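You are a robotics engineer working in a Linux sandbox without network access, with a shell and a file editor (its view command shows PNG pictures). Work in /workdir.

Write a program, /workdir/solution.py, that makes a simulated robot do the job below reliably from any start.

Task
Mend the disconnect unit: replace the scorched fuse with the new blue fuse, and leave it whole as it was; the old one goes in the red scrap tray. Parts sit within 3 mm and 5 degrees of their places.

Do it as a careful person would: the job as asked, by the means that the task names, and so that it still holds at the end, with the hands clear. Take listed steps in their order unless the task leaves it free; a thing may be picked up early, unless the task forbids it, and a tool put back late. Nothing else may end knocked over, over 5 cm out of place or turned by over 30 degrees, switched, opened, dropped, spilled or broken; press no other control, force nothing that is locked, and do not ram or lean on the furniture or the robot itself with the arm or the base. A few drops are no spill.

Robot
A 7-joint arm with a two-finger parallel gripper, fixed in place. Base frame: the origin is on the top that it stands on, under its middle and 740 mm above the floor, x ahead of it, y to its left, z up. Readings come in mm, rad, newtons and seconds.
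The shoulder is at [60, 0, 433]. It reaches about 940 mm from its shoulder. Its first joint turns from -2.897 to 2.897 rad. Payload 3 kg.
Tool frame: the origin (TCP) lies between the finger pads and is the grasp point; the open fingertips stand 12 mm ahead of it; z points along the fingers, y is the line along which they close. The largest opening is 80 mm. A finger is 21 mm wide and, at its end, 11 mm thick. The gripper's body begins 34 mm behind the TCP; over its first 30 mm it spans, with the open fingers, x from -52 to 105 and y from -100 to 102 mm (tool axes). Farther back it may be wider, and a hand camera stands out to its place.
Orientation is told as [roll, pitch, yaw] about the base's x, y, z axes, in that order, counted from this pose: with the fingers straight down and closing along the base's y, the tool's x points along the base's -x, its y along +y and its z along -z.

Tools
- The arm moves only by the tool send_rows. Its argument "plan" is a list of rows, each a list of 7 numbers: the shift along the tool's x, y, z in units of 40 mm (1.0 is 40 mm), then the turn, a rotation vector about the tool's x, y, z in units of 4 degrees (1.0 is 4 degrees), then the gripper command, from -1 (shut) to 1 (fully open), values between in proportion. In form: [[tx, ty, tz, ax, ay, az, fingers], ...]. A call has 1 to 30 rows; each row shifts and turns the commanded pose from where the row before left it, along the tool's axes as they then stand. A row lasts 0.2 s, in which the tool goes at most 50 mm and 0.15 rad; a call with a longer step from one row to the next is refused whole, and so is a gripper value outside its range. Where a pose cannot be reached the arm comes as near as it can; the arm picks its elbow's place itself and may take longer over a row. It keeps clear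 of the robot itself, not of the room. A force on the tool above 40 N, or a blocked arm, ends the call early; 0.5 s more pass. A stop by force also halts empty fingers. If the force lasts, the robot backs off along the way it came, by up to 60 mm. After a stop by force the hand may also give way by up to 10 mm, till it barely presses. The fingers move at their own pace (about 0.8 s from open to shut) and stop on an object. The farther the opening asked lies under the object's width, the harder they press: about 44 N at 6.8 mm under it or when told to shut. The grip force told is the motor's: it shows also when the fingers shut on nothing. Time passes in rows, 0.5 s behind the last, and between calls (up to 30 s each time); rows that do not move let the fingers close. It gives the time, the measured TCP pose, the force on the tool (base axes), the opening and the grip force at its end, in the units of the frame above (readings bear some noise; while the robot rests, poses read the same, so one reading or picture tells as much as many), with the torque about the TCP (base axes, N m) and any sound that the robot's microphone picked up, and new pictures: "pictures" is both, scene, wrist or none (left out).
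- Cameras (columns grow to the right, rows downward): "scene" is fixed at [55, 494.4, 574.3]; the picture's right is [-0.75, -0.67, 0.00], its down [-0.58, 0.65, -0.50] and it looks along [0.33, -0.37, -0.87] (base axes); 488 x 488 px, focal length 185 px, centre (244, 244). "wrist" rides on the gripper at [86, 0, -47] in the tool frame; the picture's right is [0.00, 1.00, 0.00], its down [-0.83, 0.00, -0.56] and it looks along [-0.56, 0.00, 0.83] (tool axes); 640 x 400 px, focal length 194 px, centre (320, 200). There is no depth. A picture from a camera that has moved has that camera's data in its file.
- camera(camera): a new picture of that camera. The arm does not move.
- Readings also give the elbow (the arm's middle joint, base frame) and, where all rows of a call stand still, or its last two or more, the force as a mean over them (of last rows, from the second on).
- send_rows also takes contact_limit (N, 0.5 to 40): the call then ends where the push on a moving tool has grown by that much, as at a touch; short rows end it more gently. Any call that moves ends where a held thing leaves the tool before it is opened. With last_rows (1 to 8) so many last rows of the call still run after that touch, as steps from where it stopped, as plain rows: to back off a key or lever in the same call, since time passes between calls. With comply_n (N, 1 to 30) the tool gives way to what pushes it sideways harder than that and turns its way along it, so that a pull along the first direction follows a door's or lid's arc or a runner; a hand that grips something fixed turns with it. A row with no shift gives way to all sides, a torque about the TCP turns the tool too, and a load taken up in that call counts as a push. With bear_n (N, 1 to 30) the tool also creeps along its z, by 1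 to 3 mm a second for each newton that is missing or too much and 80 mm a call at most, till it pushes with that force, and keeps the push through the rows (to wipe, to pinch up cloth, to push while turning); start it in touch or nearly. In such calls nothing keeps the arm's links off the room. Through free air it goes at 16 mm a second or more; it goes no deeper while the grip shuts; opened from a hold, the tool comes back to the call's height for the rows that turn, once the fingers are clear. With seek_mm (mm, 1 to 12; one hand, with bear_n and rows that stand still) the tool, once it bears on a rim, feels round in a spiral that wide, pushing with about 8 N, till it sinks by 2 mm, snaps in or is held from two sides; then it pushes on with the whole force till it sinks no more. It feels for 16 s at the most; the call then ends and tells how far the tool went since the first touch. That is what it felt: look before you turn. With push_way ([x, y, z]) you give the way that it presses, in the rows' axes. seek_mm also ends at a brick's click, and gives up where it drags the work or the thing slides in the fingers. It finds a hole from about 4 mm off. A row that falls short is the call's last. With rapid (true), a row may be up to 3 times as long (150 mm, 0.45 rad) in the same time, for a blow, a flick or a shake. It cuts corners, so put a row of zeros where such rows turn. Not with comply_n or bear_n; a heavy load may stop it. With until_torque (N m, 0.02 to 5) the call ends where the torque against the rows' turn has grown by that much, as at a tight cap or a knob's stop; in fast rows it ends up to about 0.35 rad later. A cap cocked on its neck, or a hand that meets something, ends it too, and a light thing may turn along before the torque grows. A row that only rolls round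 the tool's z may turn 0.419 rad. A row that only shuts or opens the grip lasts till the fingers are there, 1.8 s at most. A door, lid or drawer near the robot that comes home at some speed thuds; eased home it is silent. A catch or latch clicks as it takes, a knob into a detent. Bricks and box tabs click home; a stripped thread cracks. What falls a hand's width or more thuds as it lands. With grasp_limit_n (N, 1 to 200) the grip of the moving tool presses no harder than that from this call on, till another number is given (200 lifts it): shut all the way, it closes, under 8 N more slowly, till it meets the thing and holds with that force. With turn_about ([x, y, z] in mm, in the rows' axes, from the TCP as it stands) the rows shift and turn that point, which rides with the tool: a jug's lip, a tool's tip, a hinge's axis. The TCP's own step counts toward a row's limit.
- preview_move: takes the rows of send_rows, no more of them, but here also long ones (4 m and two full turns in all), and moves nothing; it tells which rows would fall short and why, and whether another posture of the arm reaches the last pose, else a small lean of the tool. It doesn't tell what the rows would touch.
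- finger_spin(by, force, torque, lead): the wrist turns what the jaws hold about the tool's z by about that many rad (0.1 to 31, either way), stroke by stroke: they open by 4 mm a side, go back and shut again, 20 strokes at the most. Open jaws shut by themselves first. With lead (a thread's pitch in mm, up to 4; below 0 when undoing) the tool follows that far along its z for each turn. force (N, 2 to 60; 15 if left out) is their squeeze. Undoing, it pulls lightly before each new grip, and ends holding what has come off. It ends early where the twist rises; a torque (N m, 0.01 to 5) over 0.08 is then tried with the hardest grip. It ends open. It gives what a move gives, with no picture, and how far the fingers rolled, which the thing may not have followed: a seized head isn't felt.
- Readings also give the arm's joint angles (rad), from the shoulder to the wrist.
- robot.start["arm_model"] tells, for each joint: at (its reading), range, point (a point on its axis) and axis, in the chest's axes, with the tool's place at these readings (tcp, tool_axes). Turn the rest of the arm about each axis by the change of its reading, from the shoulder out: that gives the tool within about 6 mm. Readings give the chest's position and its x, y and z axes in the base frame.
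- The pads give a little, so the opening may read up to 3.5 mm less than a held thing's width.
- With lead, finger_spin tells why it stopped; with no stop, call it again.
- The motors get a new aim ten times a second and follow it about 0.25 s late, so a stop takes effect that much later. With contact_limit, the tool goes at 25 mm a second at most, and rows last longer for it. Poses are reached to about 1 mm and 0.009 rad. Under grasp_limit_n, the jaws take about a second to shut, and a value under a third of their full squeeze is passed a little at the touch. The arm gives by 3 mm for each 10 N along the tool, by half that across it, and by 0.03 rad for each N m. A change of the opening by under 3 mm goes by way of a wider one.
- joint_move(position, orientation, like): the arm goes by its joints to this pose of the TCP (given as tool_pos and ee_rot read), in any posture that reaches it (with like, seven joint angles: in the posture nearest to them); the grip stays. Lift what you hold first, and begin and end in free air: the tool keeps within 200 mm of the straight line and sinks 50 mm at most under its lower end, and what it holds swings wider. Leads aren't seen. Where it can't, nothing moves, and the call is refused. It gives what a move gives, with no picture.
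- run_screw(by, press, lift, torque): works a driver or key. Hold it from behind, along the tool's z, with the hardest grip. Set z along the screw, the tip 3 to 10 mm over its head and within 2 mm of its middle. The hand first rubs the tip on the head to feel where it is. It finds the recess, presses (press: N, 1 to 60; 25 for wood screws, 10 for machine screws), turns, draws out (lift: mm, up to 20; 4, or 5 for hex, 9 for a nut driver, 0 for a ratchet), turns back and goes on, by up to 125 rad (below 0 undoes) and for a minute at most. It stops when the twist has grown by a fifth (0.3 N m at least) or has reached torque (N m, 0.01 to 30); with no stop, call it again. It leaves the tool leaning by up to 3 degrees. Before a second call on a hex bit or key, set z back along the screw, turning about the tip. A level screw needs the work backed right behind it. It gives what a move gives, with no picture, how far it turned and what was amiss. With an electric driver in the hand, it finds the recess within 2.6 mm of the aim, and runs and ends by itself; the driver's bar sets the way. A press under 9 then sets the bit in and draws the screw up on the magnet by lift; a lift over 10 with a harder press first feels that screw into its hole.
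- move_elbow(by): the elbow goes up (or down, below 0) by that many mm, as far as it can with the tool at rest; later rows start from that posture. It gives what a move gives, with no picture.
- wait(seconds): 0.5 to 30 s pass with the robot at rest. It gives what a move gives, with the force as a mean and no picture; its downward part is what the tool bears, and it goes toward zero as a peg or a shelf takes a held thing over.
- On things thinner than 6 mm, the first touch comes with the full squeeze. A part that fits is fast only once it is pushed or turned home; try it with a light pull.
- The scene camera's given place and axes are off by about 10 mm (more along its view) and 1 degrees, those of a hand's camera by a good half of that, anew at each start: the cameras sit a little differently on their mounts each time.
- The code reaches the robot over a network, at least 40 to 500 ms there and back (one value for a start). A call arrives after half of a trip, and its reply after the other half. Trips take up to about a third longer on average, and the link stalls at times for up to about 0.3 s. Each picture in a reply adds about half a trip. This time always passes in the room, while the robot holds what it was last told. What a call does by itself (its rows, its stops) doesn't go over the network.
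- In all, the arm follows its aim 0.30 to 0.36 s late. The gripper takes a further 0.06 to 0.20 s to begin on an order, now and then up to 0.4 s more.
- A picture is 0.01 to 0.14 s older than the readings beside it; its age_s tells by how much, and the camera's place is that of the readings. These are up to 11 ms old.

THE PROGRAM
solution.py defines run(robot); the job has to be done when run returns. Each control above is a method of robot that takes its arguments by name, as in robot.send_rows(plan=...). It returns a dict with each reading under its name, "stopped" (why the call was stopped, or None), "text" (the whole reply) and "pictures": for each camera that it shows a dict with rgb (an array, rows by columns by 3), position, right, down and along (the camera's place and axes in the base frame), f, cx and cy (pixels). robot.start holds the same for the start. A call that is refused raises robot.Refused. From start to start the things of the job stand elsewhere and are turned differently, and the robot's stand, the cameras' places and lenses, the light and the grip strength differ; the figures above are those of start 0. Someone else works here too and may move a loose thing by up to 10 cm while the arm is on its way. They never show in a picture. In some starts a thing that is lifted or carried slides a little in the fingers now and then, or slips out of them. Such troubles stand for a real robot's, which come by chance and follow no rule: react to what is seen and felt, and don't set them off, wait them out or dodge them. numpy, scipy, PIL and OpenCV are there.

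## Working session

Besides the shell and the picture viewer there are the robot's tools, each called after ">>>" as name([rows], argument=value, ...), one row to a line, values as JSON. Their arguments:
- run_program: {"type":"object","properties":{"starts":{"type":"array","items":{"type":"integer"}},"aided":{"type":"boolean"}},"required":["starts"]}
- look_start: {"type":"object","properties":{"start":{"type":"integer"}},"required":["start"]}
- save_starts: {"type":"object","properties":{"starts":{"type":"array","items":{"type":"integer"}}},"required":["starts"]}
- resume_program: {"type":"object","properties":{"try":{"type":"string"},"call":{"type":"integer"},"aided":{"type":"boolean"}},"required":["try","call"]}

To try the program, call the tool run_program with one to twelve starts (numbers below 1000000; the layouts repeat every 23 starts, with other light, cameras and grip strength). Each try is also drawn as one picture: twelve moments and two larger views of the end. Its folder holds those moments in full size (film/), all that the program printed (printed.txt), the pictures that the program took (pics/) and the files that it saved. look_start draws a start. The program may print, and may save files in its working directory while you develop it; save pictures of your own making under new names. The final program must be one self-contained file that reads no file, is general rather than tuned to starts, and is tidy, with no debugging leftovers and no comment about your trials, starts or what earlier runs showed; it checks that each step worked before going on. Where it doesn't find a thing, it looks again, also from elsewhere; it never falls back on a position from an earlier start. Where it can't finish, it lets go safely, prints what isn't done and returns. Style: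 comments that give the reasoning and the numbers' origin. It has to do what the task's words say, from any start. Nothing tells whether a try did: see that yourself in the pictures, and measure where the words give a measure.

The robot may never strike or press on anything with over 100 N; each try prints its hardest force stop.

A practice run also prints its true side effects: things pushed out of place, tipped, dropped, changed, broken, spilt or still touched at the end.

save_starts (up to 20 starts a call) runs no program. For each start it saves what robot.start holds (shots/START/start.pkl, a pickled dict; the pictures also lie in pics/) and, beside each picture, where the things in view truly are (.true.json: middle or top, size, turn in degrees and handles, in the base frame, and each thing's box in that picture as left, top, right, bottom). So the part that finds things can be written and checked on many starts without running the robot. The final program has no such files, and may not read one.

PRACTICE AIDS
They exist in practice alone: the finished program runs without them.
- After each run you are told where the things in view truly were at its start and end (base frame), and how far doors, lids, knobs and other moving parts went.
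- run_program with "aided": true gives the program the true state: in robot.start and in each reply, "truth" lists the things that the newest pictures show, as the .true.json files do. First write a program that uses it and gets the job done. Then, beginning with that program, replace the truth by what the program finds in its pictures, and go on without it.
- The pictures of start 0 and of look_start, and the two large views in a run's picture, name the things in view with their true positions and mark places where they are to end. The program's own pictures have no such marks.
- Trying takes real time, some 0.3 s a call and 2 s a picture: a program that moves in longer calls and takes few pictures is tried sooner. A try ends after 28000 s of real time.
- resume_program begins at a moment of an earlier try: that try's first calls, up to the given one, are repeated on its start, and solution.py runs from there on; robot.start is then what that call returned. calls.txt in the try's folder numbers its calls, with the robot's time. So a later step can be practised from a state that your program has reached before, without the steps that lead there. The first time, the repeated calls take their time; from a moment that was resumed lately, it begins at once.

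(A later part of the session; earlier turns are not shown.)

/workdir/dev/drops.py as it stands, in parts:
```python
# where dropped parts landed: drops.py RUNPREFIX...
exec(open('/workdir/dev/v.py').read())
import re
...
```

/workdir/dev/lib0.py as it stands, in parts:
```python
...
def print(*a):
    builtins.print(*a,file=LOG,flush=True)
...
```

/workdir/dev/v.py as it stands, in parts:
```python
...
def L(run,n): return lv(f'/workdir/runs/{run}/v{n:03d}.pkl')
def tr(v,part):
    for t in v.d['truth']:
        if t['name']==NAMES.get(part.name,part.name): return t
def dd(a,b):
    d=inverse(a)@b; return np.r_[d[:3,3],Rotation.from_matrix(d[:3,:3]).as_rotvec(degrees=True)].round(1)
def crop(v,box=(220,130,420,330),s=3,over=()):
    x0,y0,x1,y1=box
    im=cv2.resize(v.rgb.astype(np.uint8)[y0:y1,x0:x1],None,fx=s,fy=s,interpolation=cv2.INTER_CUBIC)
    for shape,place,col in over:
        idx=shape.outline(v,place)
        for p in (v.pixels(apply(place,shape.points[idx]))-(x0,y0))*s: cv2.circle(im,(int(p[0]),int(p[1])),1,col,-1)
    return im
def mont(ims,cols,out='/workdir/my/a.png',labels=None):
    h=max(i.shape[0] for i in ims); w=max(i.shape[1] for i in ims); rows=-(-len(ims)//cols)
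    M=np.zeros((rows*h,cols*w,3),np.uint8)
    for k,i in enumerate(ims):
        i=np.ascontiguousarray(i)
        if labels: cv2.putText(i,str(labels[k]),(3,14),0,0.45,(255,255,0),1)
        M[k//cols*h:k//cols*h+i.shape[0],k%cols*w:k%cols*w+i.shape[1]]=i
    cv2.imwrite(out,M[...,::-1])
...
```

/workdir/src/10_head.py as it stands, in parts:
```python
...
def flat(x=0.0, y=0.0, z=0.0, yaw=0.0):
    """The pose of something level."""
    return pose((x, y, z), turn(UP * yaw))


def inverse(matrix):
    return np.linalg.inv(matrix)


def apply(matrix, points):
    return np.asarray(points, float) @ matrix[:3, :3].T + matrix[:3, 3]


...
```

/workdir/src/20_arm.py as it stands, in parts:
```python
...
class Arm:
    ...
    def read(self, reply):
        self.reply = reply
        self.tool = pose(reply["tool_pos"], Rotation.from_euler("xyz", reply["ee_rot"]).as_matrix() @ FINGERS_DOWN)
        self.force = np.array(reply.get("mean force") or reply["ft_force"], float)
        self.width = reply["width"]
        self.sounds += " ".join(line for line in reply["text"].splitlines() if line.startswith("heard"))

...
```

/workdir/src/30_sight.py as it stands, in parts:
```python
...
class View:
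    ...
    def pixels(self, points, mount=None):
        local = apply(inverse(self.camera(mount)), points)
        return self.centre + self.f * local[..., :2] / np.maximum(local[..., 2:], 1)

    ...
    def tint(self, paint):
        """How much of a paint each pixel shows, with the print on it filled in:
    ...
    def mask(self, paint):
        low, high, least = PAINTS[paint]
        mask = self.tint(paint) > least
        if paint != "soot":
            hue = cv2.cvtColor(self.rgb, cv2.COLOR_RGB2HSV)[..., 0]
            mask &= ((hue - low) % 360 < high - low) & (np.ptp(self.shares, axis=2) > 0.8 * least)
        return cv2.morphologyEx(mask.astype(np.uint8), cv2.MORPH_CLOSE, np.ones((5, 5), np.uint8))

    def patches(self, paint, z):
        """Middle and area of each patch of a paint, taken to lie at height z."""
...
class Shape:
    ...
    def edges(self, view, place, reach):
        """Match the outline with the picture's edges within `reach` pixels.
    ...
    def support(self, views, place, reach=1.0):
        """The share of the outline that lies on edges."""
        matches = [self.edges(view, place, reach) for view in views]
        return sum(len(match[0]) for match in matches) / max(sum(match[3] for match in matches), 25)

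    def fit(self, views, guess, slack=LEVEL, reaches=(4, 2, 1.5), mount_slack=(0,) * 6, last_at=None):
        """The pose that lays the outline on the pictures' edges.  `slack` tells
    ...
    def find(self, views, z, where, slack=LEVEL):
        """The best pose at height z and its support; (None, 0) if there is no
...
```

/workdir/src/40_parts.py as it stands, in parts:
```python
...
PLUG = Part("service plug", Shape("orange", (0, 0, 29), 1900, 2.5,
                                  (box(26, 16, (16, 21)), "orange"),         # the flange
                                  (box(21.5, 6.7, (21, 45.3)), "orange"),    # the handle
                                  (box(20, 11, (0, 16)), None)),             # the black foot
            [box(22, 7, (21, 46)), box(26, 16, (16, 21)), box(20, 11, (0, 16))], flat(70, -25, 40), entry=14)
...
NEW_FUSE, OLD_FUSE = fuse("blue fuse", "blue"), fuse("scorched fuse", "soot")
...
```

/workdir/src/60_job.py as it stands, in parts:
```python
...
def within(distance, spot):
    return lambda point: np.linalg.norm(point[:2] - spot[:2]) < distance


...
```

```bash
cd /workdir && cat dev/wrap.py dev/inject.py dev/v.py dev/stat.py build.sh; ls runs | tail -20
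```

```text
# ===== development wrapper =====
import pickle as _pk, traceback as _tb, time as _tm
_LOG=open('log.txt','w'); _TRUTH={}; _ST=dict(n=0,calls=0,ind=0,job=None,t=0)
np.set_printoptions(precision=2,suppress=True,linewidth=220)
def _log(*a): print('%6.1f c%-3d'%(_ST['t'],_ST['calls']),' '*_ST['ind'],*a,file=_LOG,flush=True)
_NAMES={'lid':'grey lid','service plug':'orange service plug','scrap tray':'red scrap tray'}
def _d(a,b):
    d=inverse(a)@b; return np.r_[d[:3,3],Rotation.from_matrix(d[:3,:3]).as_rotvec(degrees=True)].round(1)
def _err(part,place):
    t=_TRUTH.get(_NAMES.get(part.name,part.name))
    if t is None or place is None: return ''
    mid=apply(place,part.middle); e=(np.array(t['centre'])-mid)@place[:3,:3]
    return f"truth-est {e.round(1)} yaw {((t['yaw']-np.degrees(heading(place))+90)%180-90):.1f}"+(f" tilt {t['tilt']} vs {np.degrees(lean_of(place)):.0f}" if t['tilt'] or lean_of(place)>0.02 else '')
def _intool(j):
    t=_TRUTH.get(_NAMES.get(j.held.name,j.held.name))
    return t and (apply(inverse(j.arm.tool),t['centre']).round(1),t['tilt'])
_read=Arm.read
def _r(self,reply):
    _read(self,reply); _ST['t']=reply['time']
    if reply is not self.robot.start: _ST['calls']+=1
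    if reply.get('pictures') and 'truth' in reply: _TRUTH.clear(); _TRUTH.update({t['name']:t for t in reply['truth']})
    ex=[l for l in reply['text'].splitlines() if l.startswith('heard') or 'out of reach' in l]
    if reply['stopped'] or ex: _log('!',reply['stopped'] and reply['stopped'][:110],ex,'F',self.force,'w',self.width,'z',self.position[2])
Arm.read=_r
_view=Arm.view
def _v(self):
    v=_view(self); j=_ST['job']; _ST['n']+=1
    pic=dict(self.reply['pictures']['wrist']); 
    _pk.dump(dict(pic=pic,tool=self.tool,width=self.width,truth=list(_TRUTH.values()),mount=self.mount,held=j.held and j.held.name,in_hand=j.in_hand,unit=j.bench and j.bench.unit,
      places=j.bench and {p.name:m for p,m in j.bench.places.items()}),open('v%03d.pkl'%_ST['n'],'wb'))
    _log('view',_ST['n'],'q5 %.2f'%self.reply['joint angles'][4],'miss',_d(self.aim.matrix,self.tool)); return v
Arm.view=_v
def _trace(cls,name,after=None):
    f=getattr(cls,name)
    def g(self,*a,**k):
        _log(name,*[x.name for x in a if isinstance(x,Part)]); _ST['ind']+=2
        try:
            pre=getattr(self,'in_hand',None); pre=None if pre is None else pre.copy(); r=f(self,*a,**k)
            if after: _log('->',*after(self,r,pre,*a))
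            return r
        except (Mishap,Trouble) as e: _log('EXC',repr(e)); raise
        finally: _ST['ind']-=2
    setattr(cls,name,g)
def _pl(j): return [f"\n            {p.name} {_d(j.bench.unit,m)[[0,1,2,5]]} {_err(p,m)}" for p,m in j.bench.places.items() if p not in j.bench.seated] if j.bench else []
_trace(Job,'calibrate',lambda j,r,pre:[r,j.arm.mount[:3],np.degrees(j.arm.mount[3:]),j.bench and _err(LID,j.bench.places[LID])]+_pl(j))
_trace(Job,'survey',lambda j,r,pre,*a:_pl(j))
_trace(Job,'sight',lambda j,r,pre,p:[r,r and _d(j.bench.unit,j.bench.places[p]),_err(p,j.bench.places.get(p))])
_trace(Job,'check_hold',lambda j,r,pre:[r,'sup',np.array(getattr(j,'dbg',0)),'hold',_d(j.held.usual_hold,j.in_hand),_err(j.held,j.arm.tool@j.in_hand),'w',j.arm.width,'T',_intool(j)])
_trace(Job,'press',lambda j,r,pre,aim,*a:[r,'short',(j.arm.position-aim.position).round(1),'F',j.arm.force])
_trace(Job,'set_down',lambda j,r,pre,aim:[r is not None,_d(j.bench.unit,aim.matrix@pose(axes=FINGERS_DOWN))])
_trace(Job,'locate',lambda j,r,pre,p,spot:['at',apply(inverse(j.bench.unit),spot).round(),p in j.bench.places and _d(j.bench.unit,j.bench.places[p]),_err(p,j.bench.places.get(p))])
_trace(Job,'approach',lambda j,r,pre,p:['cost %.0f'%r.cost,'w',width_of(r),'spare',r.spare,'roll',r.roll,'tool in part',_d(j.bench.places[p],r.tool@pose(axes=FINGERS_DOWN))])
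for _n in 'take','park','scrap','seat','release','withdraw': _trace(Job,_n)
_ff=Shape.find_fallen
def _f(self,*a):
    r=_ff(self,*a); _log('find_fallen support %.2f'%r[1]); return r
Shape.find_fallen=_f
_init=Job.__init__
def _i(self,robot): _ST['job']=self; _init(self,robot)
Job.__init__=_i
_run=run
def run(robot):
    t=_tm.time(); c=_tm.process_time()
    try: _run(robot)
    except Exception: _log(_tb.format_exc()); raise
    _log('end; real %.0f cpu %.0f'%(_tm.time()-t,_tm.process_time()-c))

# ===== injected drops =====
_take=Job.take; _INJ=dict(rng=None,n=0)
def _t(self,part):
    if _INJ['rng'] is None:
        _INJ['rng']=np.random.default_rng(int(abs(self.arm.robot.start['tool_pos'][0])*10+abs(self.arm.robot.start['ft_force'][0])*1000)+SALT); _INJ['done']=set()
    rng=_INJ['rng']; was=part in self.bench.seated; key=(part,was)
    _take(self,part)
    if key in _INJ['done'] or not (was or _ST.get('put')=='seat'): return
    _INJ['done'].add(key)
    if rng.random()>CHANCE.get(part.name,0): return
    arm=self.arm; way=rng.uniform(0,6.28); a=arm.aim
    off=np.r_[rng.normal(0,SPREAD*(0.3 if part is LID else 1),2),0]
    tilt=turn(UP*way)@(rng.uniform(0,0.1 if part is LID else TILT),0,0)
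    goal=Aim(a.position+off+UP*rng.uniform(-5,15),a.yaw+rng.normal(0,0.05 if part is LID else 0.15),tilt)
    for k in range(10):
        if self.room(goal)>-4 and self.bench.room(goal,60)>6: break
        goal=goal.shifted(UP*8)._replace(tilt=goal.tilt*0.85)
    _log('INJECT',part.name,off,np.degrees(tilt),goal.position[2]); self.move(goal,pace=20,settle=1)
    w=arm.width; arm.opening=w+14; arm.follow([],settle=5); arm.move(arm.aim.back(45).eased(),pace=20); arm.opening=0; arm.follow([],settle=4); self.move(settle=1)
Job.take=_t
_shift=Job.shift
def _s(self,part,put,done): _ST['put']='seat' if done.__name__=='is_seated' else 'x'; return _shift(self,part,put,done)
Job.shift=_s
# helpers for v###.pkl views of dev runs
import pickle,glob,sys,os,numpy as np,cv2
exec(''.join(open(f).read() for f in sorted(glob.glob('/workdir/src/[1-8]*.py'))))
np.set_printoptions(precision=2,suppress=True,linewidth=200)
class A: pass
PARTS={p.name:p for p in (LID,PLUG,TRAY,NEW_FUSE,OLD_FUSE)+SPARES}
NAMES={'lid':'grey lid','service plug':'orange service plug','scrap tray':'red scrap tray'}
def lv(path):
    d=pickle.load(open(path,'rb')); a=A(); a.tool,a.width,a.mount=d['tool'],d['width'],d['mount']
    v=View(a,d['pic']); v.d=d; v.path=path; return v
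def L(run,n): return lv(f'/workdir/runs/{run}/v{n:03d}.pkl')
def tr(v,part):
    for t in v.d['truth']:
        if t['name']==NAMES.get(part.name,part.name): return t
def dd(a,b):
    d=inverse(a)@b; return np.r_[d[:3,3],Rotation.from_matrix(d[:3,:3]).as_rotvec(degrees=True)].round(1)
def crop(v,box=(220,130,420,330),s=3,over=()):
    x0,y0,x1,y1=box
    im=cv2.resize(v.rgb.astype(np.uint8)[y0:y1,x0:x1],None,fx=s,fy=s,interpolation=cv2.INTER_CUBIC)
    for shape,place,col in over:
        idx=shape.outline(v,place)
        for p in (v.pixels(apply(place,shape.points[idx]))-(x0,y0))*s: cv2.circle(im,(int(p[0]),int(p[1])),1,col,-1)
    return im
def mont(ims,cols,out='/workdir/my/a.png',labels=None):
    h=max(i.shape[0] for i in ims); w=max(i.shape[1] for i in ims); rows=-(-len(ims)//cols)
    M=np.zeros((rows*h,cols*w,3),np.uint8)
    for k,i in enumerate(ims):
        i=np.ascontiguousarray(i)
        if labels: cv2.putText(i,str(labels[k]),(3,14),0,0.45,(255,255,0),1)
        M[k//cols*h:k//cols*h+i.shape[0],k%cols*w:k%cols*w+i.shape[1]]=i
    cv2.imwrite(out,M[...,::-1])
def wire(im,v,place,blocks,box_,s,col):
    for b in blocks:
        c=corners(b); px=(v.pixels(apply(place,c))-np.array(box_[:2]))*s
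        for i in range(8):
            for j in range(i):
                if (c[i]!=c[j]).sum()==1: cv2.line(im,tuple(px[i].round().astype(int).tolist()),tuple(px[j].round().astype(int).tolist()),col,1)
# compact digest of dev logs: stat.py RUNPREFIX
import sys,glob,re
for run in sorted(glob.glob(f'/workdir/runs/{sys.argv[1]}_*'),key=lambda r:int(r.split('start')[-1])):
    out=[]; cur="-"; T=[]
    def flush():
        if len(T)>1:
            xs=[t[0] for t in T]; zs=[t[1] for t in T]
            if max(xs)-min(xs)>1.9 or max(zs)-min(zs)>1.9: out.append(f'slide {cur}: '+' '.join(f'({x:.0f},{z:.0f},{t})' for x,z,t in T))
        T.clear()
    for l in open(run+'/log.txt'):
        m=re.search(r'c\d+ +take (.*)',l)
        if m: flush(); cur=m.group(1)
        m=re.search(r"T \(array\(\[ *(\S+), +(\S+), +(\S+) *\]\), (\d+)",l)
        if m: T.append((float(m.group(1)),float(m.group(3)),int(m.group(4))))
        if 'left the tool' in l: out.append(f'DROP {cur} at '+l[:12]+l[l.rindex('w '):].strip())
        elif 'passed its limit' in l or 'out of reach' in l: out.append('STOP '+l[:12]+cur)
        elif 'EXC' in l and (not out or l.split('EXC')[1].strip()[:60] not in out[-1]): out.append(l[:12]+l.split('EXC')[1].strip()[:60])
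        elif 'INJECT' in l or 'find_fallen' in l or '-> at' in l or ('-> cost' in l and 'cost 0 ' not in l and 'cost 1 ' not in l and 'cost 2 ' not in l and 'cost 3 ' not in l): out.append(l[:12]+re.sub(' +',' ',l[12:].strip())[:150])
        elif '-> False' in l: out.append(l[:12]+cur+l.split('->')[1].rstrip()[:70])
    flush(); print(run[-11:],l.strip()[:50]); [print('    ',o) for o in out]
#!/bin/sh
# build.sh [dev ["SALT=..;CHANCE={..};SPREAD=..;TILT=.."]]
cd /workdir; cat src/[1-8]*.py > solution.py; [ "$1" = dev ] && cat dev/wrap.py >> solution.py
[ -n "$2" ] && { echo "$2" >> solution.py; cat dev/inject.py >> solution.py; }
python -m py_compile solution.py && wc -l solution.py
015_start10
015_start11
015_start12
015_start13
015_start14
015_start15
015_start16
015_start17
015_start18
015_start19
015_start20
015_start9
016_start1
016_start11
016_start17
016_start18
016_start3
016_start4
016_start6
016_start9
```

```bash
cd /workdir && d=$(ls -d runs/*016_start3*); ls $d | head -80; tail -70 $d/log.txt | cut -c1-220
```

```text
calls.txt
film
film.png
log.txt
pics
printed.txt
solution.py
v001.pkl
v002.pkl
v003.pkl
v004.pkl
v005.pkl
v006.pkl
v007.pkl
v008.pkl
v009.pkl
v010.pkl
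v011.pkl
v012.pkl
v013.pkl
v014.pkl
v015.pkl
v016.pkl
v017.pkl
v018.pkl
v019.pkl
v020.pkl
v021.pkl
v022.pkl
v023.pkl
v024.pkl
v025.pkl
v026.pkl
v027.pkl
v028.pkl
v029.pkl
v030.pkl
v031.pkl
v032.pkl
v033.pkl
v034.pkl
v035.pkl
v036.pkl
v037.pkl
v038.pkl
v039.pkl
v040.pkl
v041.pkl
v042.pkl
v043.pkl
v044.pkl
v045.pkl
v046.pkl
v047.pkl
v048.pkl
v049.pkl
v050.pkl
v051.pkl
v052.pkl
v053.pkl
v054.pkl
v055.pkl
v056.pkl
v057.pkl
v058.pkl
v059.pkl
v060.pkl
v061.pkl
v062.pkl
v063.pkl
v064.pkl
v065.pkl
v066.pkl
v067.pkl
v068.pkl
v069.pkl
v070.pkl
v071.pkl
v072.pkl
v073.pkl
 398.3 c104      view 49 q5 0.52 miss [ 0.3 -1.3 -0.  -0.2 -0.   0.2]
 398.3 c104      -> True sup [0.99 0.99 0.13 0.36] hold [ 5.6 -0.   0.2  0.   0.  -0. ] truth-est [ 0.3  0.1 -0.1] yaw 0.2 w 13.7 T (array([-5.9,  0.1,  8.9]), 0)
 400.9 c105    press
 403.8 c106      ! stopped in row 9: the force on the tool changed by as much as was asked; the commanded pose now lies on the ro [] F [0.2 0.  0.6] w 13.7 z 71.0
 415.9 c113      ! None ['heard: snap'] F [-1.5  -5.58 15.78] w 13.9 z 70.0
 415.9 c113      -> True short [-0.1  0.1  0.2] F [-1.5  -5.58 15.78]
 415.9 c113    release
 423.9 c117    view 50 q5 0.37 miss [ 1.1  0.1 -0.4 -0.1 -0.1  0.5]
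 423.9 c117  take service plug
 423.9 c117    approach service plug
 426.9 c118      sight service plug
 426.9 c118        view 51 q5 0.41 miss [ 1.1  0.2 -0.7 -0.   0.1  0.1]
 426.9 c118        -> True [  84.  -111.7    0.     0.     0.     0.1] truth-est [-0.   0.4 -0. ] yaw -0.1
 430.3 c119      view 52 q5 0.43 miss [ 1.1  0.4 -0.2  0.   0.1 -0.1]
 430.3 c119      -> cost 0 w 14.0 spare 18 roll 0 tool in part [ 0. -0. 38.  0.  0.  0.]
 441.7 c123    ! stopped in row 9: the held thing left the tool; the commanded pose is now the measured one [] F [ 0.07 -0.43  0.04] w 0.1 z 108.6
 441.7 c123    EXC Mishap('the service plug slipped out of the fingers')
 444.8 c124  survey
 448.8 c125    view 53 q5 0.05 miss [-1.2  0.1 -0.4  0.1 -0.  -0.1]
 453.6 c126    view 54 q5 0.10 miss [ 0.7 -0.7  0.1 -0.1 -0.2 -0. ]
 456.9 c127    view 55 q5 0.03 miss [ 0.9 -0.6 -0.2 -0.1 -0.2 -0. ]
 456.9 c127    -> 
            scorched fuse [-104.5  147.3    0.     7.3] truth-est [-0.5 -0.4  4. ] yaw -0.3 
            scrap tray [-105.7  147.6    0.     7.6] truth-est [-0.3 -0.7  0.5] yaw 0.4 
            yellow fuse [ 240.3  -49.5    0.  -179.1] truth-est [0.4 0.9 0. ] yaw -1.0 
            green fuse [ 240.   110.7    0.  -179.2] truth-est [-0.1  1.   0. ] yaw -0.8
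 456.9 c127  locate service plug
 473.4 c128    view 56 q5 0.35 miss [-0.9 -1.  -0.2  0.  -0.1  0.1]
 476.0 c129    view 57 q5 0.33 miss [-0.8 -1.4  0.9  0.  -0.1  0.1]
 478.8 c130    view 58 q5 0.33 miss [-0.5 -0.6 -0.7  0.  -0.1  0.1]
 478.8 c130    find_fallen support 0.86
 478.8 c130    -> at [  84. -112.  109.] [  87.2 -107.9   18.4  -92.8   -0.7    0.6] truth-est [0.2 1.2 1.7] yaw -0.9 tilt 92 vs 93
 478.8 c130  take service plug
 478.8 c130    approach service plug
 500.4 c131      sight service plug
 500.4 c131        view 59 q5 0.68 miss [-0.6  0.3  0.4  0.  -0.   0.2]
 500.4 c131        -> True [  87.2 -107.9   18.4  -92.8   -0.7    0.6] truth-est [0.2 1.2 1.7] yaw -0.9 tilt 92 vs 93
 503.8 c132      view 60 q5 0.75 miss [-0.8 -0.1  0.   0.  -0.   0.2]
 506.6 c133      sight service plug
 506.6 c133        view 61 q5 0.70 miss [-1.   1.   0.7  0.  -0.   0.2]
 506.6 c133        -> True [  87.2 -107.9   18.4  -92.8   -0.7    0.6] truth-est [0.2 1.2 1.7] yaw -0.9 tilt 92 vs 93
 509.9 c134      view 62 q5 0.74 miss [-0.8  0.3  0.8  0.  -0.   0.2]
 512.8 c135      sight service plug
 512.8 c135        view 63 q5 0.70 miss [-0.3 -0.   1.5  0.  -0.   0.2]
 512.8 c135        -> True [  87.2 -107.9   18.4  -92.8   -0.7    0.6] truth-est [0.2 1.2 1.7] yaw -0.9 tilt 92 vs 93
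 516.1 c136      view 64 q5 0.74 miss [-1.3  0.5  0.9  0.  -0.   0.2]
 518.8 c137      sight service plug
 518.8 c137        view 65 q5 0.69 miss [-1.3  0.2  1.1  0.  -0.   0.2]
 518.8 c137        -> True [  87.2 -107.9   18.4  -92.8   -0.7    0.6] truth-est [0.2 1.2 1.7] yaw -0.9 tilt 92 vs 93
 522.1 c138      view 66 q5 0.74 miss [-1.1  0.3  1.   0.  -0.   0.2]
 524.9 c139      sight service plug
 524.9 c139        view 67 q5 0.69 miss [-0.9 -0.   0.9  0.  -0.   0.2]
 524.9 c139        -> True [  87.2 -107.9   18.4  -92.8   -0.7    0.6] truth-est [0.2 1.2 1.7] yaw -0.9 tilt 92 vs 93
 528.3 c140      view 68 q5 0.75 miss [-1.2  0.3  1.2  0.  -0.   0.2]
 531.1 c141      sight service plug
 531.1 c141        view 69 q5 0.68 miss [-1.3 -0.4  1.5  0.  -0.   0.2]
 531.1 c141        -> True [  87.2 -107.9   18.4  -92.8   -0.7    0.6] truth-est [0.2 1.2 1.7] yaw -0.9 tilt 92 vs 93
 534.5 c142      view 70 q5 0.74 miss [-0.6  0.4  0.8  0.  -0.   0.2]
 537.2 c143      sight service plug
 537.2 c143        view 71 q5 0.70 miss [-1.4  0.6  1.5  0.  -0.   0.2]
 537.2 c143        -> True [  87.2 -107.9   18.4  -92.8   -0.7    0.6] truth-est [0.2 1.2 1.7] yaw -0.9 tilt 92 vs 93
 540.5 c144      view 72 q5 0.74 miss [-0.8  0.5  1.4  0.  -0.   0.2]
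 543.1 c145      sight service plug
 543.1 c145        view 73 q5 0.69 miss [-1.  -0.3  1.1  0.  -0.   0.2]
 543.1 c145        -> True [  87.2 -107.9   18.4  -92.8   -0.7    0.6] truth-est [0.2 1.2 1.7] yaw -0.9 tilt 92 vs 93
 546.4 c146      view 74 q5 0.76 miss [-0.5  0.3  1.7  0.  -0.   0.2]
 546.4 c146      EXC Trouble("the service plug can't be located")
 546.4 c146    EXC Trouble("the service plug can't be located")
 546.4 c146  withdraw
 548.9 c147  end; real 450 cpu 117
```

```bash
cd /workdir && cat > /tmp/a.py <<'E'
exec(open('/workdir/dev/v.py').read())
ims=[];lab=[]
P=None
for n in (56,57,58,59,60,61):
    v=L('016_start3',n)
    P=L('016_start3',60).d['places']['service plug']
    c=v.pixels(apply(P,PLUG.middle)).astype(int)
    x0,y0=np.clip(c[0]-80,0,480),np.clip(c[1]-70,0,260)
    ims.append(crop(v,(x0,y0,x0+160,y0+140),3,[(PLUG.shape,P,(0,255,0))])); lab.append(f"{n} {PLUG.shape.support([v],P,5):.2f} {PLUG.shape.edges(v,P,5)[3]}")
mont(ims,3,labels=lab)
E
python /tmp/a.py
```

```text
(no output)
```

View /workdir/my/a.png

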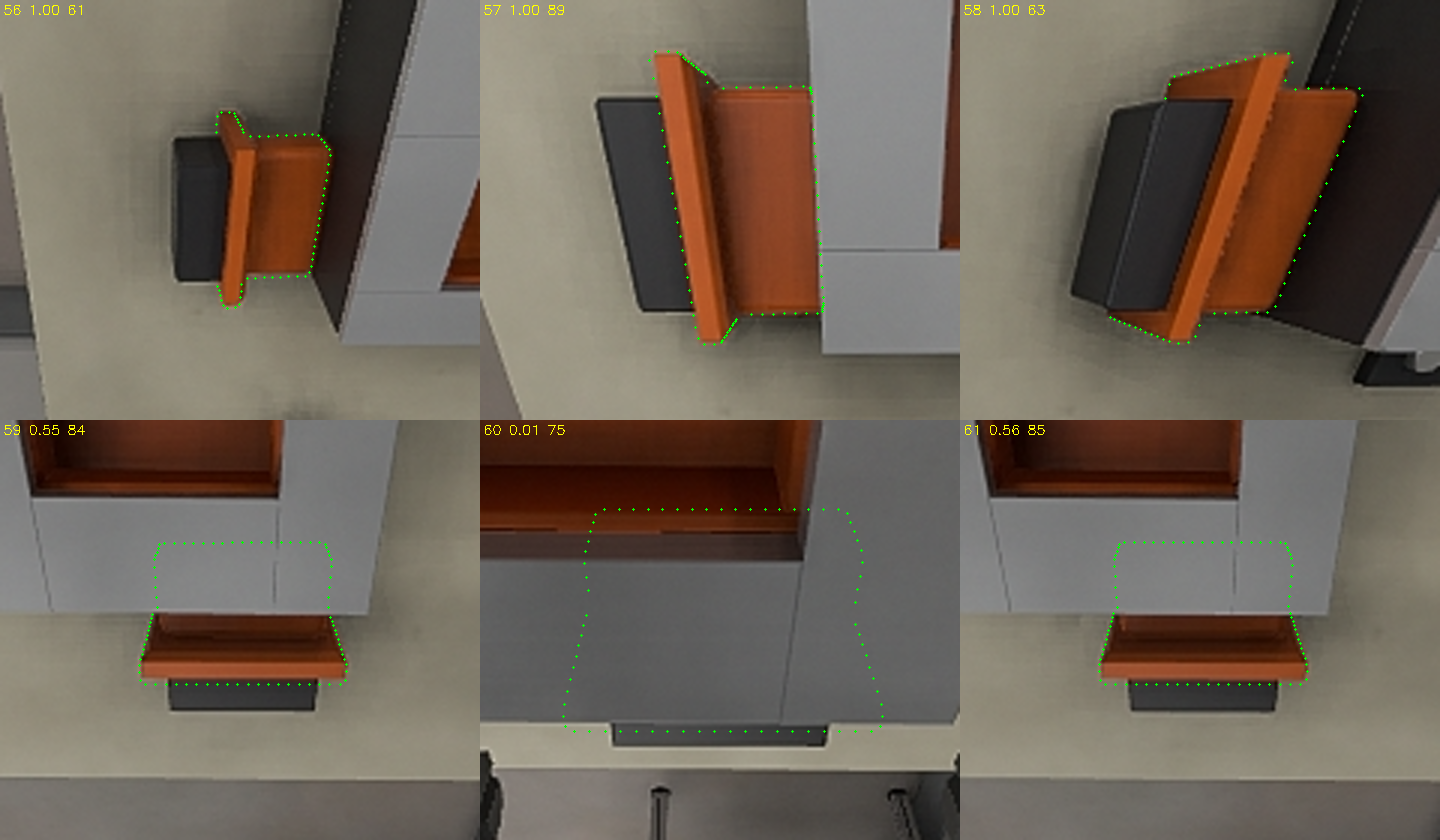

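```bash
cd /workdir && grep -n -B6 -A4 "False False" runs/016_start3/log.txt runs/016_start4/log.txt runs/016_start18/log.txt | cut -c1-230; sed -n '/take blue/,/park/p' runs/016_start18/log.txt | cut -c1-230 | head -60
```

```text
runs/016_start3/log.txt-101- 243.9 c64     set_down
runs/016_start3/log.txt-102- 250.4 c66       ! stopped in row 12: the force on the tool changed by as much as was asked; the commanded pose now lies on the r [] F [-0.4  0.2  1. ] w 25.9 z 26.5
runs/016_start3/log.txt-103- 250.4 c66       release
runs/016_start3/log.txt-104- 258.5 c70       -> True [-105.6  147.5   27.2    0.     0.     7.3]
runs/016_start3/log.txt-105- 258.5 c70     sight scorched fuse
runs/016_start3/log.txt-106- 258.5 c70       view 31 q5 0.90 miss [ 0.5  0.8  0.8  0.   0.  -0.1]
runs/016_start3/log.txt:107: 258.5 c70       -> False False 
runs/016_start3/log.txt-108- 258.5 c70   survey
runs/016_start3/log.txt-109- 263.7 c71     view 32 q5 0.21 miss [ 0.1  1.4  0.5  0.1 -0.2 -0.1]
runs/016_start3/log.txt-110- 268.6 c72     view 33 q5 0.36 miss [-1.5  0.5 -0.1  0.1 -0.  -0.1]
runs/016_start3/log.txt-111- 271.8 c73     view 34 q5 0.09 miss [-1.3  1.  -0.3  0.1 -0.  -0.1]
--
runs/016_start4/log.txt-54- 139.0 c41     set_down
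runs/016_start4/log.txt-55- 145.1 c43       ! stopped in row 12: the force on the tool changed by as much as was asked; the commanded pose now lies on the r [] F [0.1 0.4 0.6] w 25.4 z 28.4
runs/016_start4/log.txt-56- 145.1 c43       release
runs/016_start4/log.txt-57- 152.6 c47       -> True [-46.8 188.   29.5   0.    0.   -2.3]
runs/016_start4/log.txt-58- 152.6 c47     sight scorched fuse
runs/016_start4/log.txt-59- 152.6 c47       view 13 q5 1.48 miss [ 1.6  0.1  0.1 -0.  -0.   0. ]
runs/016_start4/log.txt:60: 152.6 c47       -> False False 
runs/016_start4/log.txt-61- 152.6 c47   survey
runs/016_start4/log.txt-62- 160.1 c48     view 14 q5 -0.46 miss [ 1.6  0.6  0.7  0.2 -0.1  0.4]
runs/016_start4/log.txt-63- 164.7 c49     view 15 q5 -0.56 miss [ 0.3  2.2 -0.1  0.  -0.1  0.4]
runs/016_start4/log.txt-64- 167.7 c50     view 16 q5 -0.63 miss [-1.6  1.3 -0.9  0.1 -0.1  0.3]
--
runs/016_start18/log.txt-72- 163.5 c54       set_down
runs/016_start18/log.txt-73- 169.4 c56         ! stopped in row 13: the force on the tool changed by as much as was asked; the commanded pose now lies on the r [] F [-0.3 -0.2  0.6] w 25.4 z 26.9
runs/016_start18/log.txt-74- 169.4 c56         release
runs/016_start18/log.txt-75- 176.6 c60         -> True [129.2 152.7  26.6  -1.5 -11.7 -14.9]
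runs/016_start18/log.txt-76- 176.6 c60       sight blue fuse
runs/016_start18/log.txt-77- 176.6 c60         view 16 q5 0.88 miss [ 1.   0.8  0.5 -0.   0.   0. ]
runs/016_start18/log.txt:78: 176.6 c60         -> False False 
runs/016_start18/log.txt-79- 176.6 c60   survey
runs/016_start18/log.txt-80- 180.9 c61     view 17 q5 -0.18 miss [ 1.7  2.1 -0.6  0.1 -0.1  0.1]
runs/016_start18/log.txt-81- 185.3 c62     view 18 q5 0.35 miss [-2.5 -0.3  0.5 -0.   0.1  0.2]
runs/016_start18/log.txt-82- 188.1 c63     view 19 q5 -0.03 miss [-1.2  1.3  1.3 -0.   0.1  0.2]
 141.9 c47   take blue fuse
 141.9 c47     approach blue fuse
 146.3 c48       sight blue fuse
 146.3 c48         view 14 q5 0.35 miss [-1.5  0.5  0.6 -0.2  0.3 -0.3]
 146.3 c48         -> True [ 346.4   -1.9    0.    -0.    -0.  -122.9] truth-est [0.3 0.7 0. ] yaw -0.2
 149.2 c49       view 15 q5 0.32 miss [-1.9  0.3  1.  -0.1  0.2 -0.3]
 149.2 c49       -> cost 9 w 26.0 spare 18 roll 0 tool in part [   2.2    0.    25.9  -18.    -0.  -179.1]
 159.2 c53     check_hold
 159.2 c53       -> False sup [0.74 0.74 0.47 0.41] hold [-2.6 -0.  -4.6 -0.  11.7 -0. ] truth-est [0.1 0.1 0.3] yaw 0.1 w 25.4 T (array([-0.6,  0.1, 11.7]), 0)
 159.2 c53   seat
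 159.2 c53     park
 214.8 c66   take blue fuse
 214.8 c66     approach blue fuse
 229.3 c67       sight blue fuse
 229.3 c67         view 23 q5 0.64 miss [ 1.8  0.1 -0.8  0.  -0.2  0.2]
 229.3 c67         -> True [131.4 153.7   0.5   6.7   1.1 -14.4] truth-est [ 0.6 -0.1 -0.3] yaw -0.7 tilt 0 vs 7
 232.2 c68       view 24 q5 0.70 miss [ 1.7  0.5  0.2  0.  -0.2  0.2]
 232.2 c68       -> cost 10 w 26.0 spare 18 roll 0 tool in part [-3.2 -0.  26.2  0.   9.5 -0. ]
 242.3 c72     check_hold
 242.3 c72       -> False sup [0.74 0.74 0.47 0.41] hold [ 5.6  0.  -3.7  0.  -9.5  0. ] truth-est [ 0.6 -0.2 -0.4] yaw -0.0 tilt 2 vs 7 w 26.2 T (array([-3.8, -0.2, 11.2]), 2)
 242.3 c72   seat
 242.3 c72     park
 260.4 c79   take blue fuse
 260.4 c79     approach blue fuse
 263.1 c80       sight blue fuse
 263.1 c80         view 26 q5 1.20 miss [ 1.   0.3  0.   0.  -0.2 -0.3]
 263.1 c80         -> True [-191.4   68.     0.     0.     0.    -1.7] truth-est [-0.7  0.1  0. ] yaw 0.6
 266.2 c81       view 27 q5 2.14 miss [-0.3 -0.3 -0.  -0.2  0.  -0.2]
 266.2 c81       -> cost 0 w 26.0 spare 18 roll 0 tool in part [-0.  0. 22.  0.  0.  0.]
 276.2 c85     check_hold
 276.2 c85       view 28 q5 1.96 miss [-0.2 -1.  -0.3  0.2  0.  -0.3]
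 276.2 c85       -> True sup [0.79 0.78 0.4  0.34] hold [-0.   0.   0.4  0.   0.   0. ] truth-est [-0.5 -0.2  0.6] yaw 0.5 w 25.3 T (array([ 0.5, -0.2,  6. ]), 0)
 276.2 c85   seat
 281.7 c87     check_hold
 281.7 c87       view 29 q5 0.94 miss [ 0.6  1.1  0.9  0.2 -0.3 -0.2]
 281.7 c87       -> True sup [0.81 0.63 0.48 0.52] hold [-0.   0.   0.3  0.   0.   0. ] truth-est [-0.6 -0.1  0. ] yaw -0.3 w 25.3 T (array([ 0.6, -0.1,  6.7]), 0)
 283.9 c88     press
 286.1 c89       ! stopped in row 8: the force on the tool changed by as much as was asked; the commanded pose now lies on the ro [] F [-2.1 -0.1 -1.2] w 25.3 z 46.6
 300.7 c99       ! None ['heard: snap'] F [-2.01 -4.45  3.15] w 25.3 z 37.3
 300.7 c99       -> True short [-0.1  0.3 -0.4] F [-2.01 -4.45  3.15]
 300.7 c99     release
 308.1 c103    view 30 q5 0.70 miss [-0.1  0.6 -0.3  0.2  0.  -0. ]
 308.1 c103  take lid
 308.1 c103    approach lid
 311.4 c104      sight lid
 311.4 c104        view 31 q5 1.03 miss [-1.5  0.2  0.2  0.4  0.1 -0.1]
 311.4 c104        -> True [-286.8  -62.8    0.     0.     0.    -0.1] truth-est [-0.5  0.   0. ] yaw 0.0
 315.0 c105      view 32 q5 1.57 miss [-0.8  1.1 -0.7  0.3  0.1 -0. ]
 315.0 c105      -> cost 0 w 14.0 spare 18 roll 0 tool in part [-5.  0. 26.  0.  0. -0.]
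 324.6 c109    check_hold
 324.6 c109      view 33 q5 1.18 miss [ 0.1  1.1 -0.4  0.5  0.1  0.1]
 324.6 c109      -> True sup [0.85 0.85 0.15 0.38] hold [ 6.   0.   0.3 -0.   0.3  0. ] truth-est [-1.6  0.1 -0.3] yaw 0.1 w 13.4 T (array([-4.5,  0.1,  9. ]), 0)
 324.6 c109  seat
 330.7 c111    check_hold
 330.7 c111      view 34 q5 0.81 miss [ 0.1  0.7 -0.9  0.6 -0.1 -0.1]
 330.7 c111      -> True sup [0.91 0.91 0.16 0.28] hold [ 6.   0.   0.3 -0.   0.3  0. ] truth-est [-1.1  0.3  0. ] yaw -0.2 tilt 1 vs 1 w 13.4 T (array([-5. ,  0.3,  8.6]), 1)
 332.9 c112    press
 335.4 c113      ! stopped in row 9: the force on the tool changed by as much as was asked; the commanded pose now lies on the ro [] F [-0.1  2.5 -0.8] w 13.4 z 71.1
 344.1 c119      ! None ['heard: snap'] F [-4.19 -0.32 14.99] w 13.5 z 69.9
 344.1 c119      -> True short [-0.   1.1  0.3] F [-4.19 -0.32 14.99]
```

```bash
cd /workdir && cat > /tmp/a.py <<'E'
exec(open('/workdir/dev/v.py').read())
ims=[];lab=[]
for run,n,part in (('016_start3',31,OLD_FUSE),('016_start4',13,OLD_FUSE),('016_start18',16,NEW_FUSE)):
    v=L(run,n); t=tr(v,part); P=flat(*t['centre'][:2],t['centre'][2]-15,np.radians(t['yaw']))
    c=v.pixels(apply(P,part.middle)).astype(int)
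    x0,y0=np.clip(c[0]-80,0,480),np.clip(c[1]-70,0,260); B=(x0,y0,x0+160,y0+140)
    ims.append(crop(v,B,3,[(part.shape,P,(0,255,0))])); lab.append(f"{n} {part.shape.support([v],P,1.5):.2f} {part.shape.edges(v,P,5)[3]}")
    m=np.clip(v.tint(part.shape.paint)*800,0,255).astype(np.uint8); m=np.dstack([m,m,v.mask(part.shape.paint)*255])
    ims.append(cv2.resize(m[B[1]:B[3],B[0]:B[2]],None,fx=3,fy=3)); lab.append(str([(int(a)) for _,a in v.patches(part.shape.paint,26)]))
    print(v.d['places'][part.name] if part.name in v.d['places'] else None, t)
mont([ims[i] for i in (0,2,4,1,3,5)],3,labels=[lab[i] for i in (0,2,4,1,3,5)])
E
python /tmp/a.py
```

```text
None {'name': 'scorched fuse', 'centre': [83.0, 375.0, 19.0], 'size': [90.0, 26.0, 30.0], 'yaw': 97.0, 'tilt': 0, 'foot_top_z': [4.0, 34.0]}
None {'name': 'scorched fuse', 'centre': [300.0, 171.0, 19.0], 'size': [90.0, 26.0, 30.0], 'yaw': 43.0, 'tilt': 0, 'foot_top_z': [4.0, 34.0]}
None {'name': 'blue fuse', 'centre': [178.0, 512.0, 15.0], 'size': [90.0, 26.0, 30.0], 'yaw': 75.0, 'tilt': 0, 'foot_top_z': [0.0, 30.0]}
```

View /workdir/my/a.png

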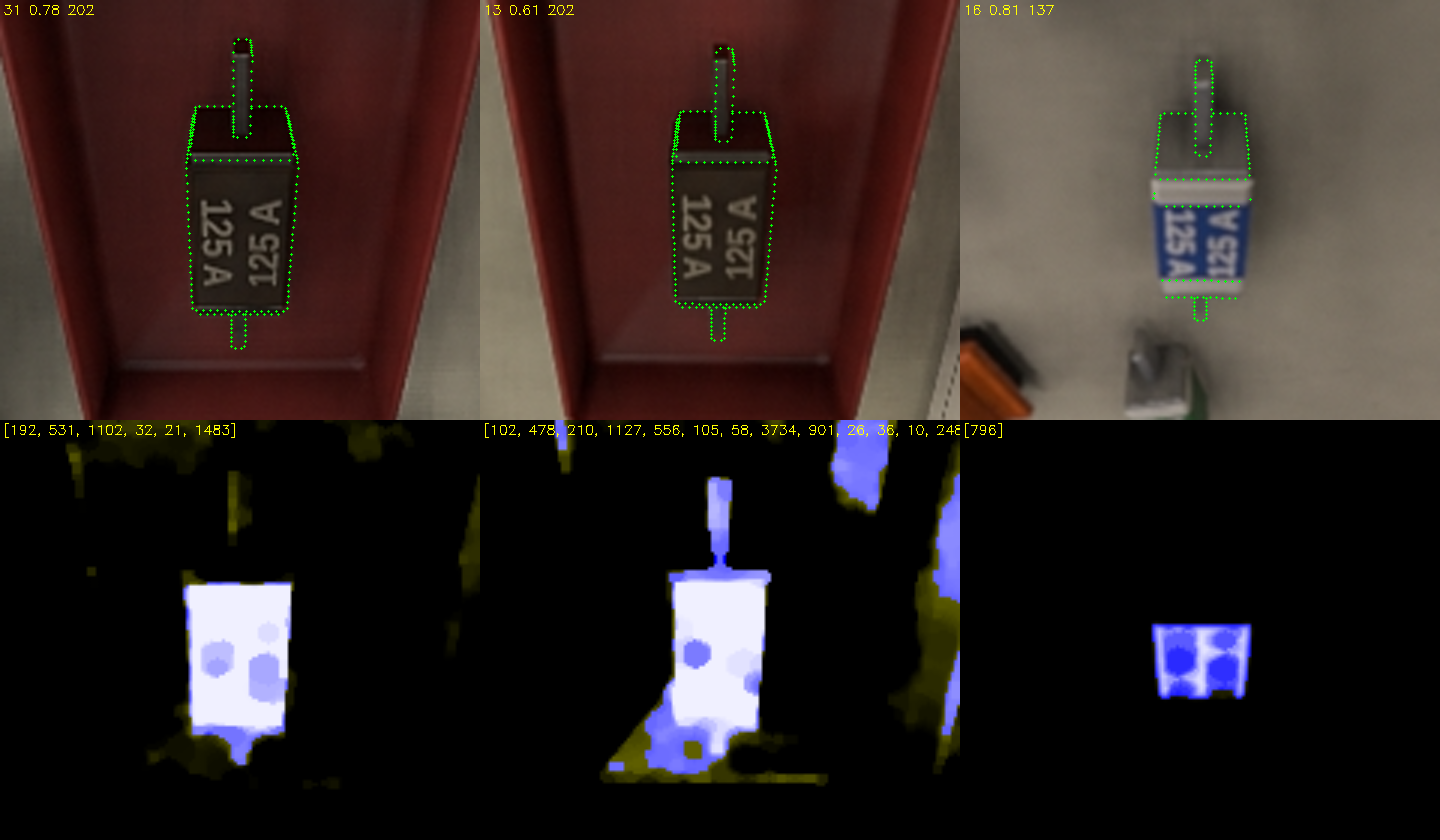

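```bash
cd /workdir && cat > /tmp/a.py <<'E'
exec(open('/workdir/dev/v.py').read())
for run,n,part in (('016_start3',31,OLD_FUSE),('016_start4',13,OLD_FUSE),('016_start18',16,NEW_FUSE)):
    v=L(run,n); t=tr(v,part); P=flat(*t['centre'][:2],t['centre'][2]-15,np.radians(t['yaw']))
    pl,s=part.shape.find([v],P[2,3],within(160,P[:3,3]))
    print(s,dd(P,pl) if pl is not None else None)
    f=part.shape.fit([v],P); print('  from truth',part.shape.support([v],f),dd(P,f))
    for m,a in v.patches(part.shape.paint,P[2,3]+22):
        if a>300: print('   ',apply(inverse(P),np.r_[m,0]).round(),int(a))
E
python /tmp/a.py; sed -n 64,80p runs/016_start18/log.txt | cut -c1-200
```

```text
0.475 [ 13.1  -0.6   0.    0.    0.  179.9]
  from truth 0.7524752475247525 [-0.2 -0.3  0.   0.   0.   0.3]
    [178. 176.  -4.] 531
    [ 133. -229.   -4.] 1102
    [ 9. -1. -4.] 1483
0.48 [11.5 -1.6  0.   0.   0.  -0.7]
  from truth 0.6089108910891089 [-0.4 -0.8  0.   0.   0.   0.6]
    [193. 151.  -4.] 478
    [ 184. -205.   -4.] 1127
    [118.  59.  -4.] 556
    [  99. -255.   -4.] 3734
    [  86. -112.   -4.] 901
    [ 7. -4. -4.] 2481
    [-17.  64.  -4.] 894
    [ -20. -121.   -4.] 1839
    [-57.  31.  -4.] 348
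    [-67. -21.  -4.] 628
0.45588235294117646 [   8.4    0.2    0.    -0.    -0.  -179.3]
  from truth 0.7299270072992701 [-0.4 -0.2  0.   0.   0.   0.3]
    [7. 0. 0.] 851
 146.3 c48         view 14 q5 0.35 miss [-1.5  0.5  0.6 -0.2  0.3 -0.3]
 146.3 c48         -> True [ 346.4   -1.9    0.    -0.    -0.  -122.9] truth-est [0.3 0.7 0. ] yaw -0.2
 149.2 c49       view 15 q5 0.32 miss [-1.9  0.3  1.  -0.1  0.2 -0.3]
 149.2 c49       -> cost 9 w 26.0 spare 18 roll 0 tool in part [   2.2    0.    25.9  -18.    -0.  -179.1]
 159.2 c53     check_hold
 159.2 c53       -> False sup [0.74 0.74 0.47 0.41] hold [-2.6 -0.  -4.6 -0.  11.7 -0. ] truth-est [0.1 0.1 0.3] yaw 0.1 w 25.4 T (array([-0.6,  0.1, 11.7]), 0)
 159.2 c53   seat
 159.2 c53     park
 163.5 c54       set_down
 169.4 c56         ! stopped in row 13: the force on the tool changed by as much as was asked; the commanded pose now lies on the r [] F [-0.3 -0.2  0.6] w 25.4 z 26.9
 169.4 c56         release
 176.6 c60         -> True [129.2 152.7  26.6  -1.5 -11.7 -14.9]
 176.6 c60       sight blue fuse
 176.6 c60         view 16 q5 0.88 miss [ 1.   0.8  0.5 -0.   0.   0. ]
 176.6 c60         -> False False 
 176.6 c60   survey
 180.9 c61     view 17 q5 -0.18 miss [ 1.7  2.1 -0.6  0.1 -0.1  0.1]
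```

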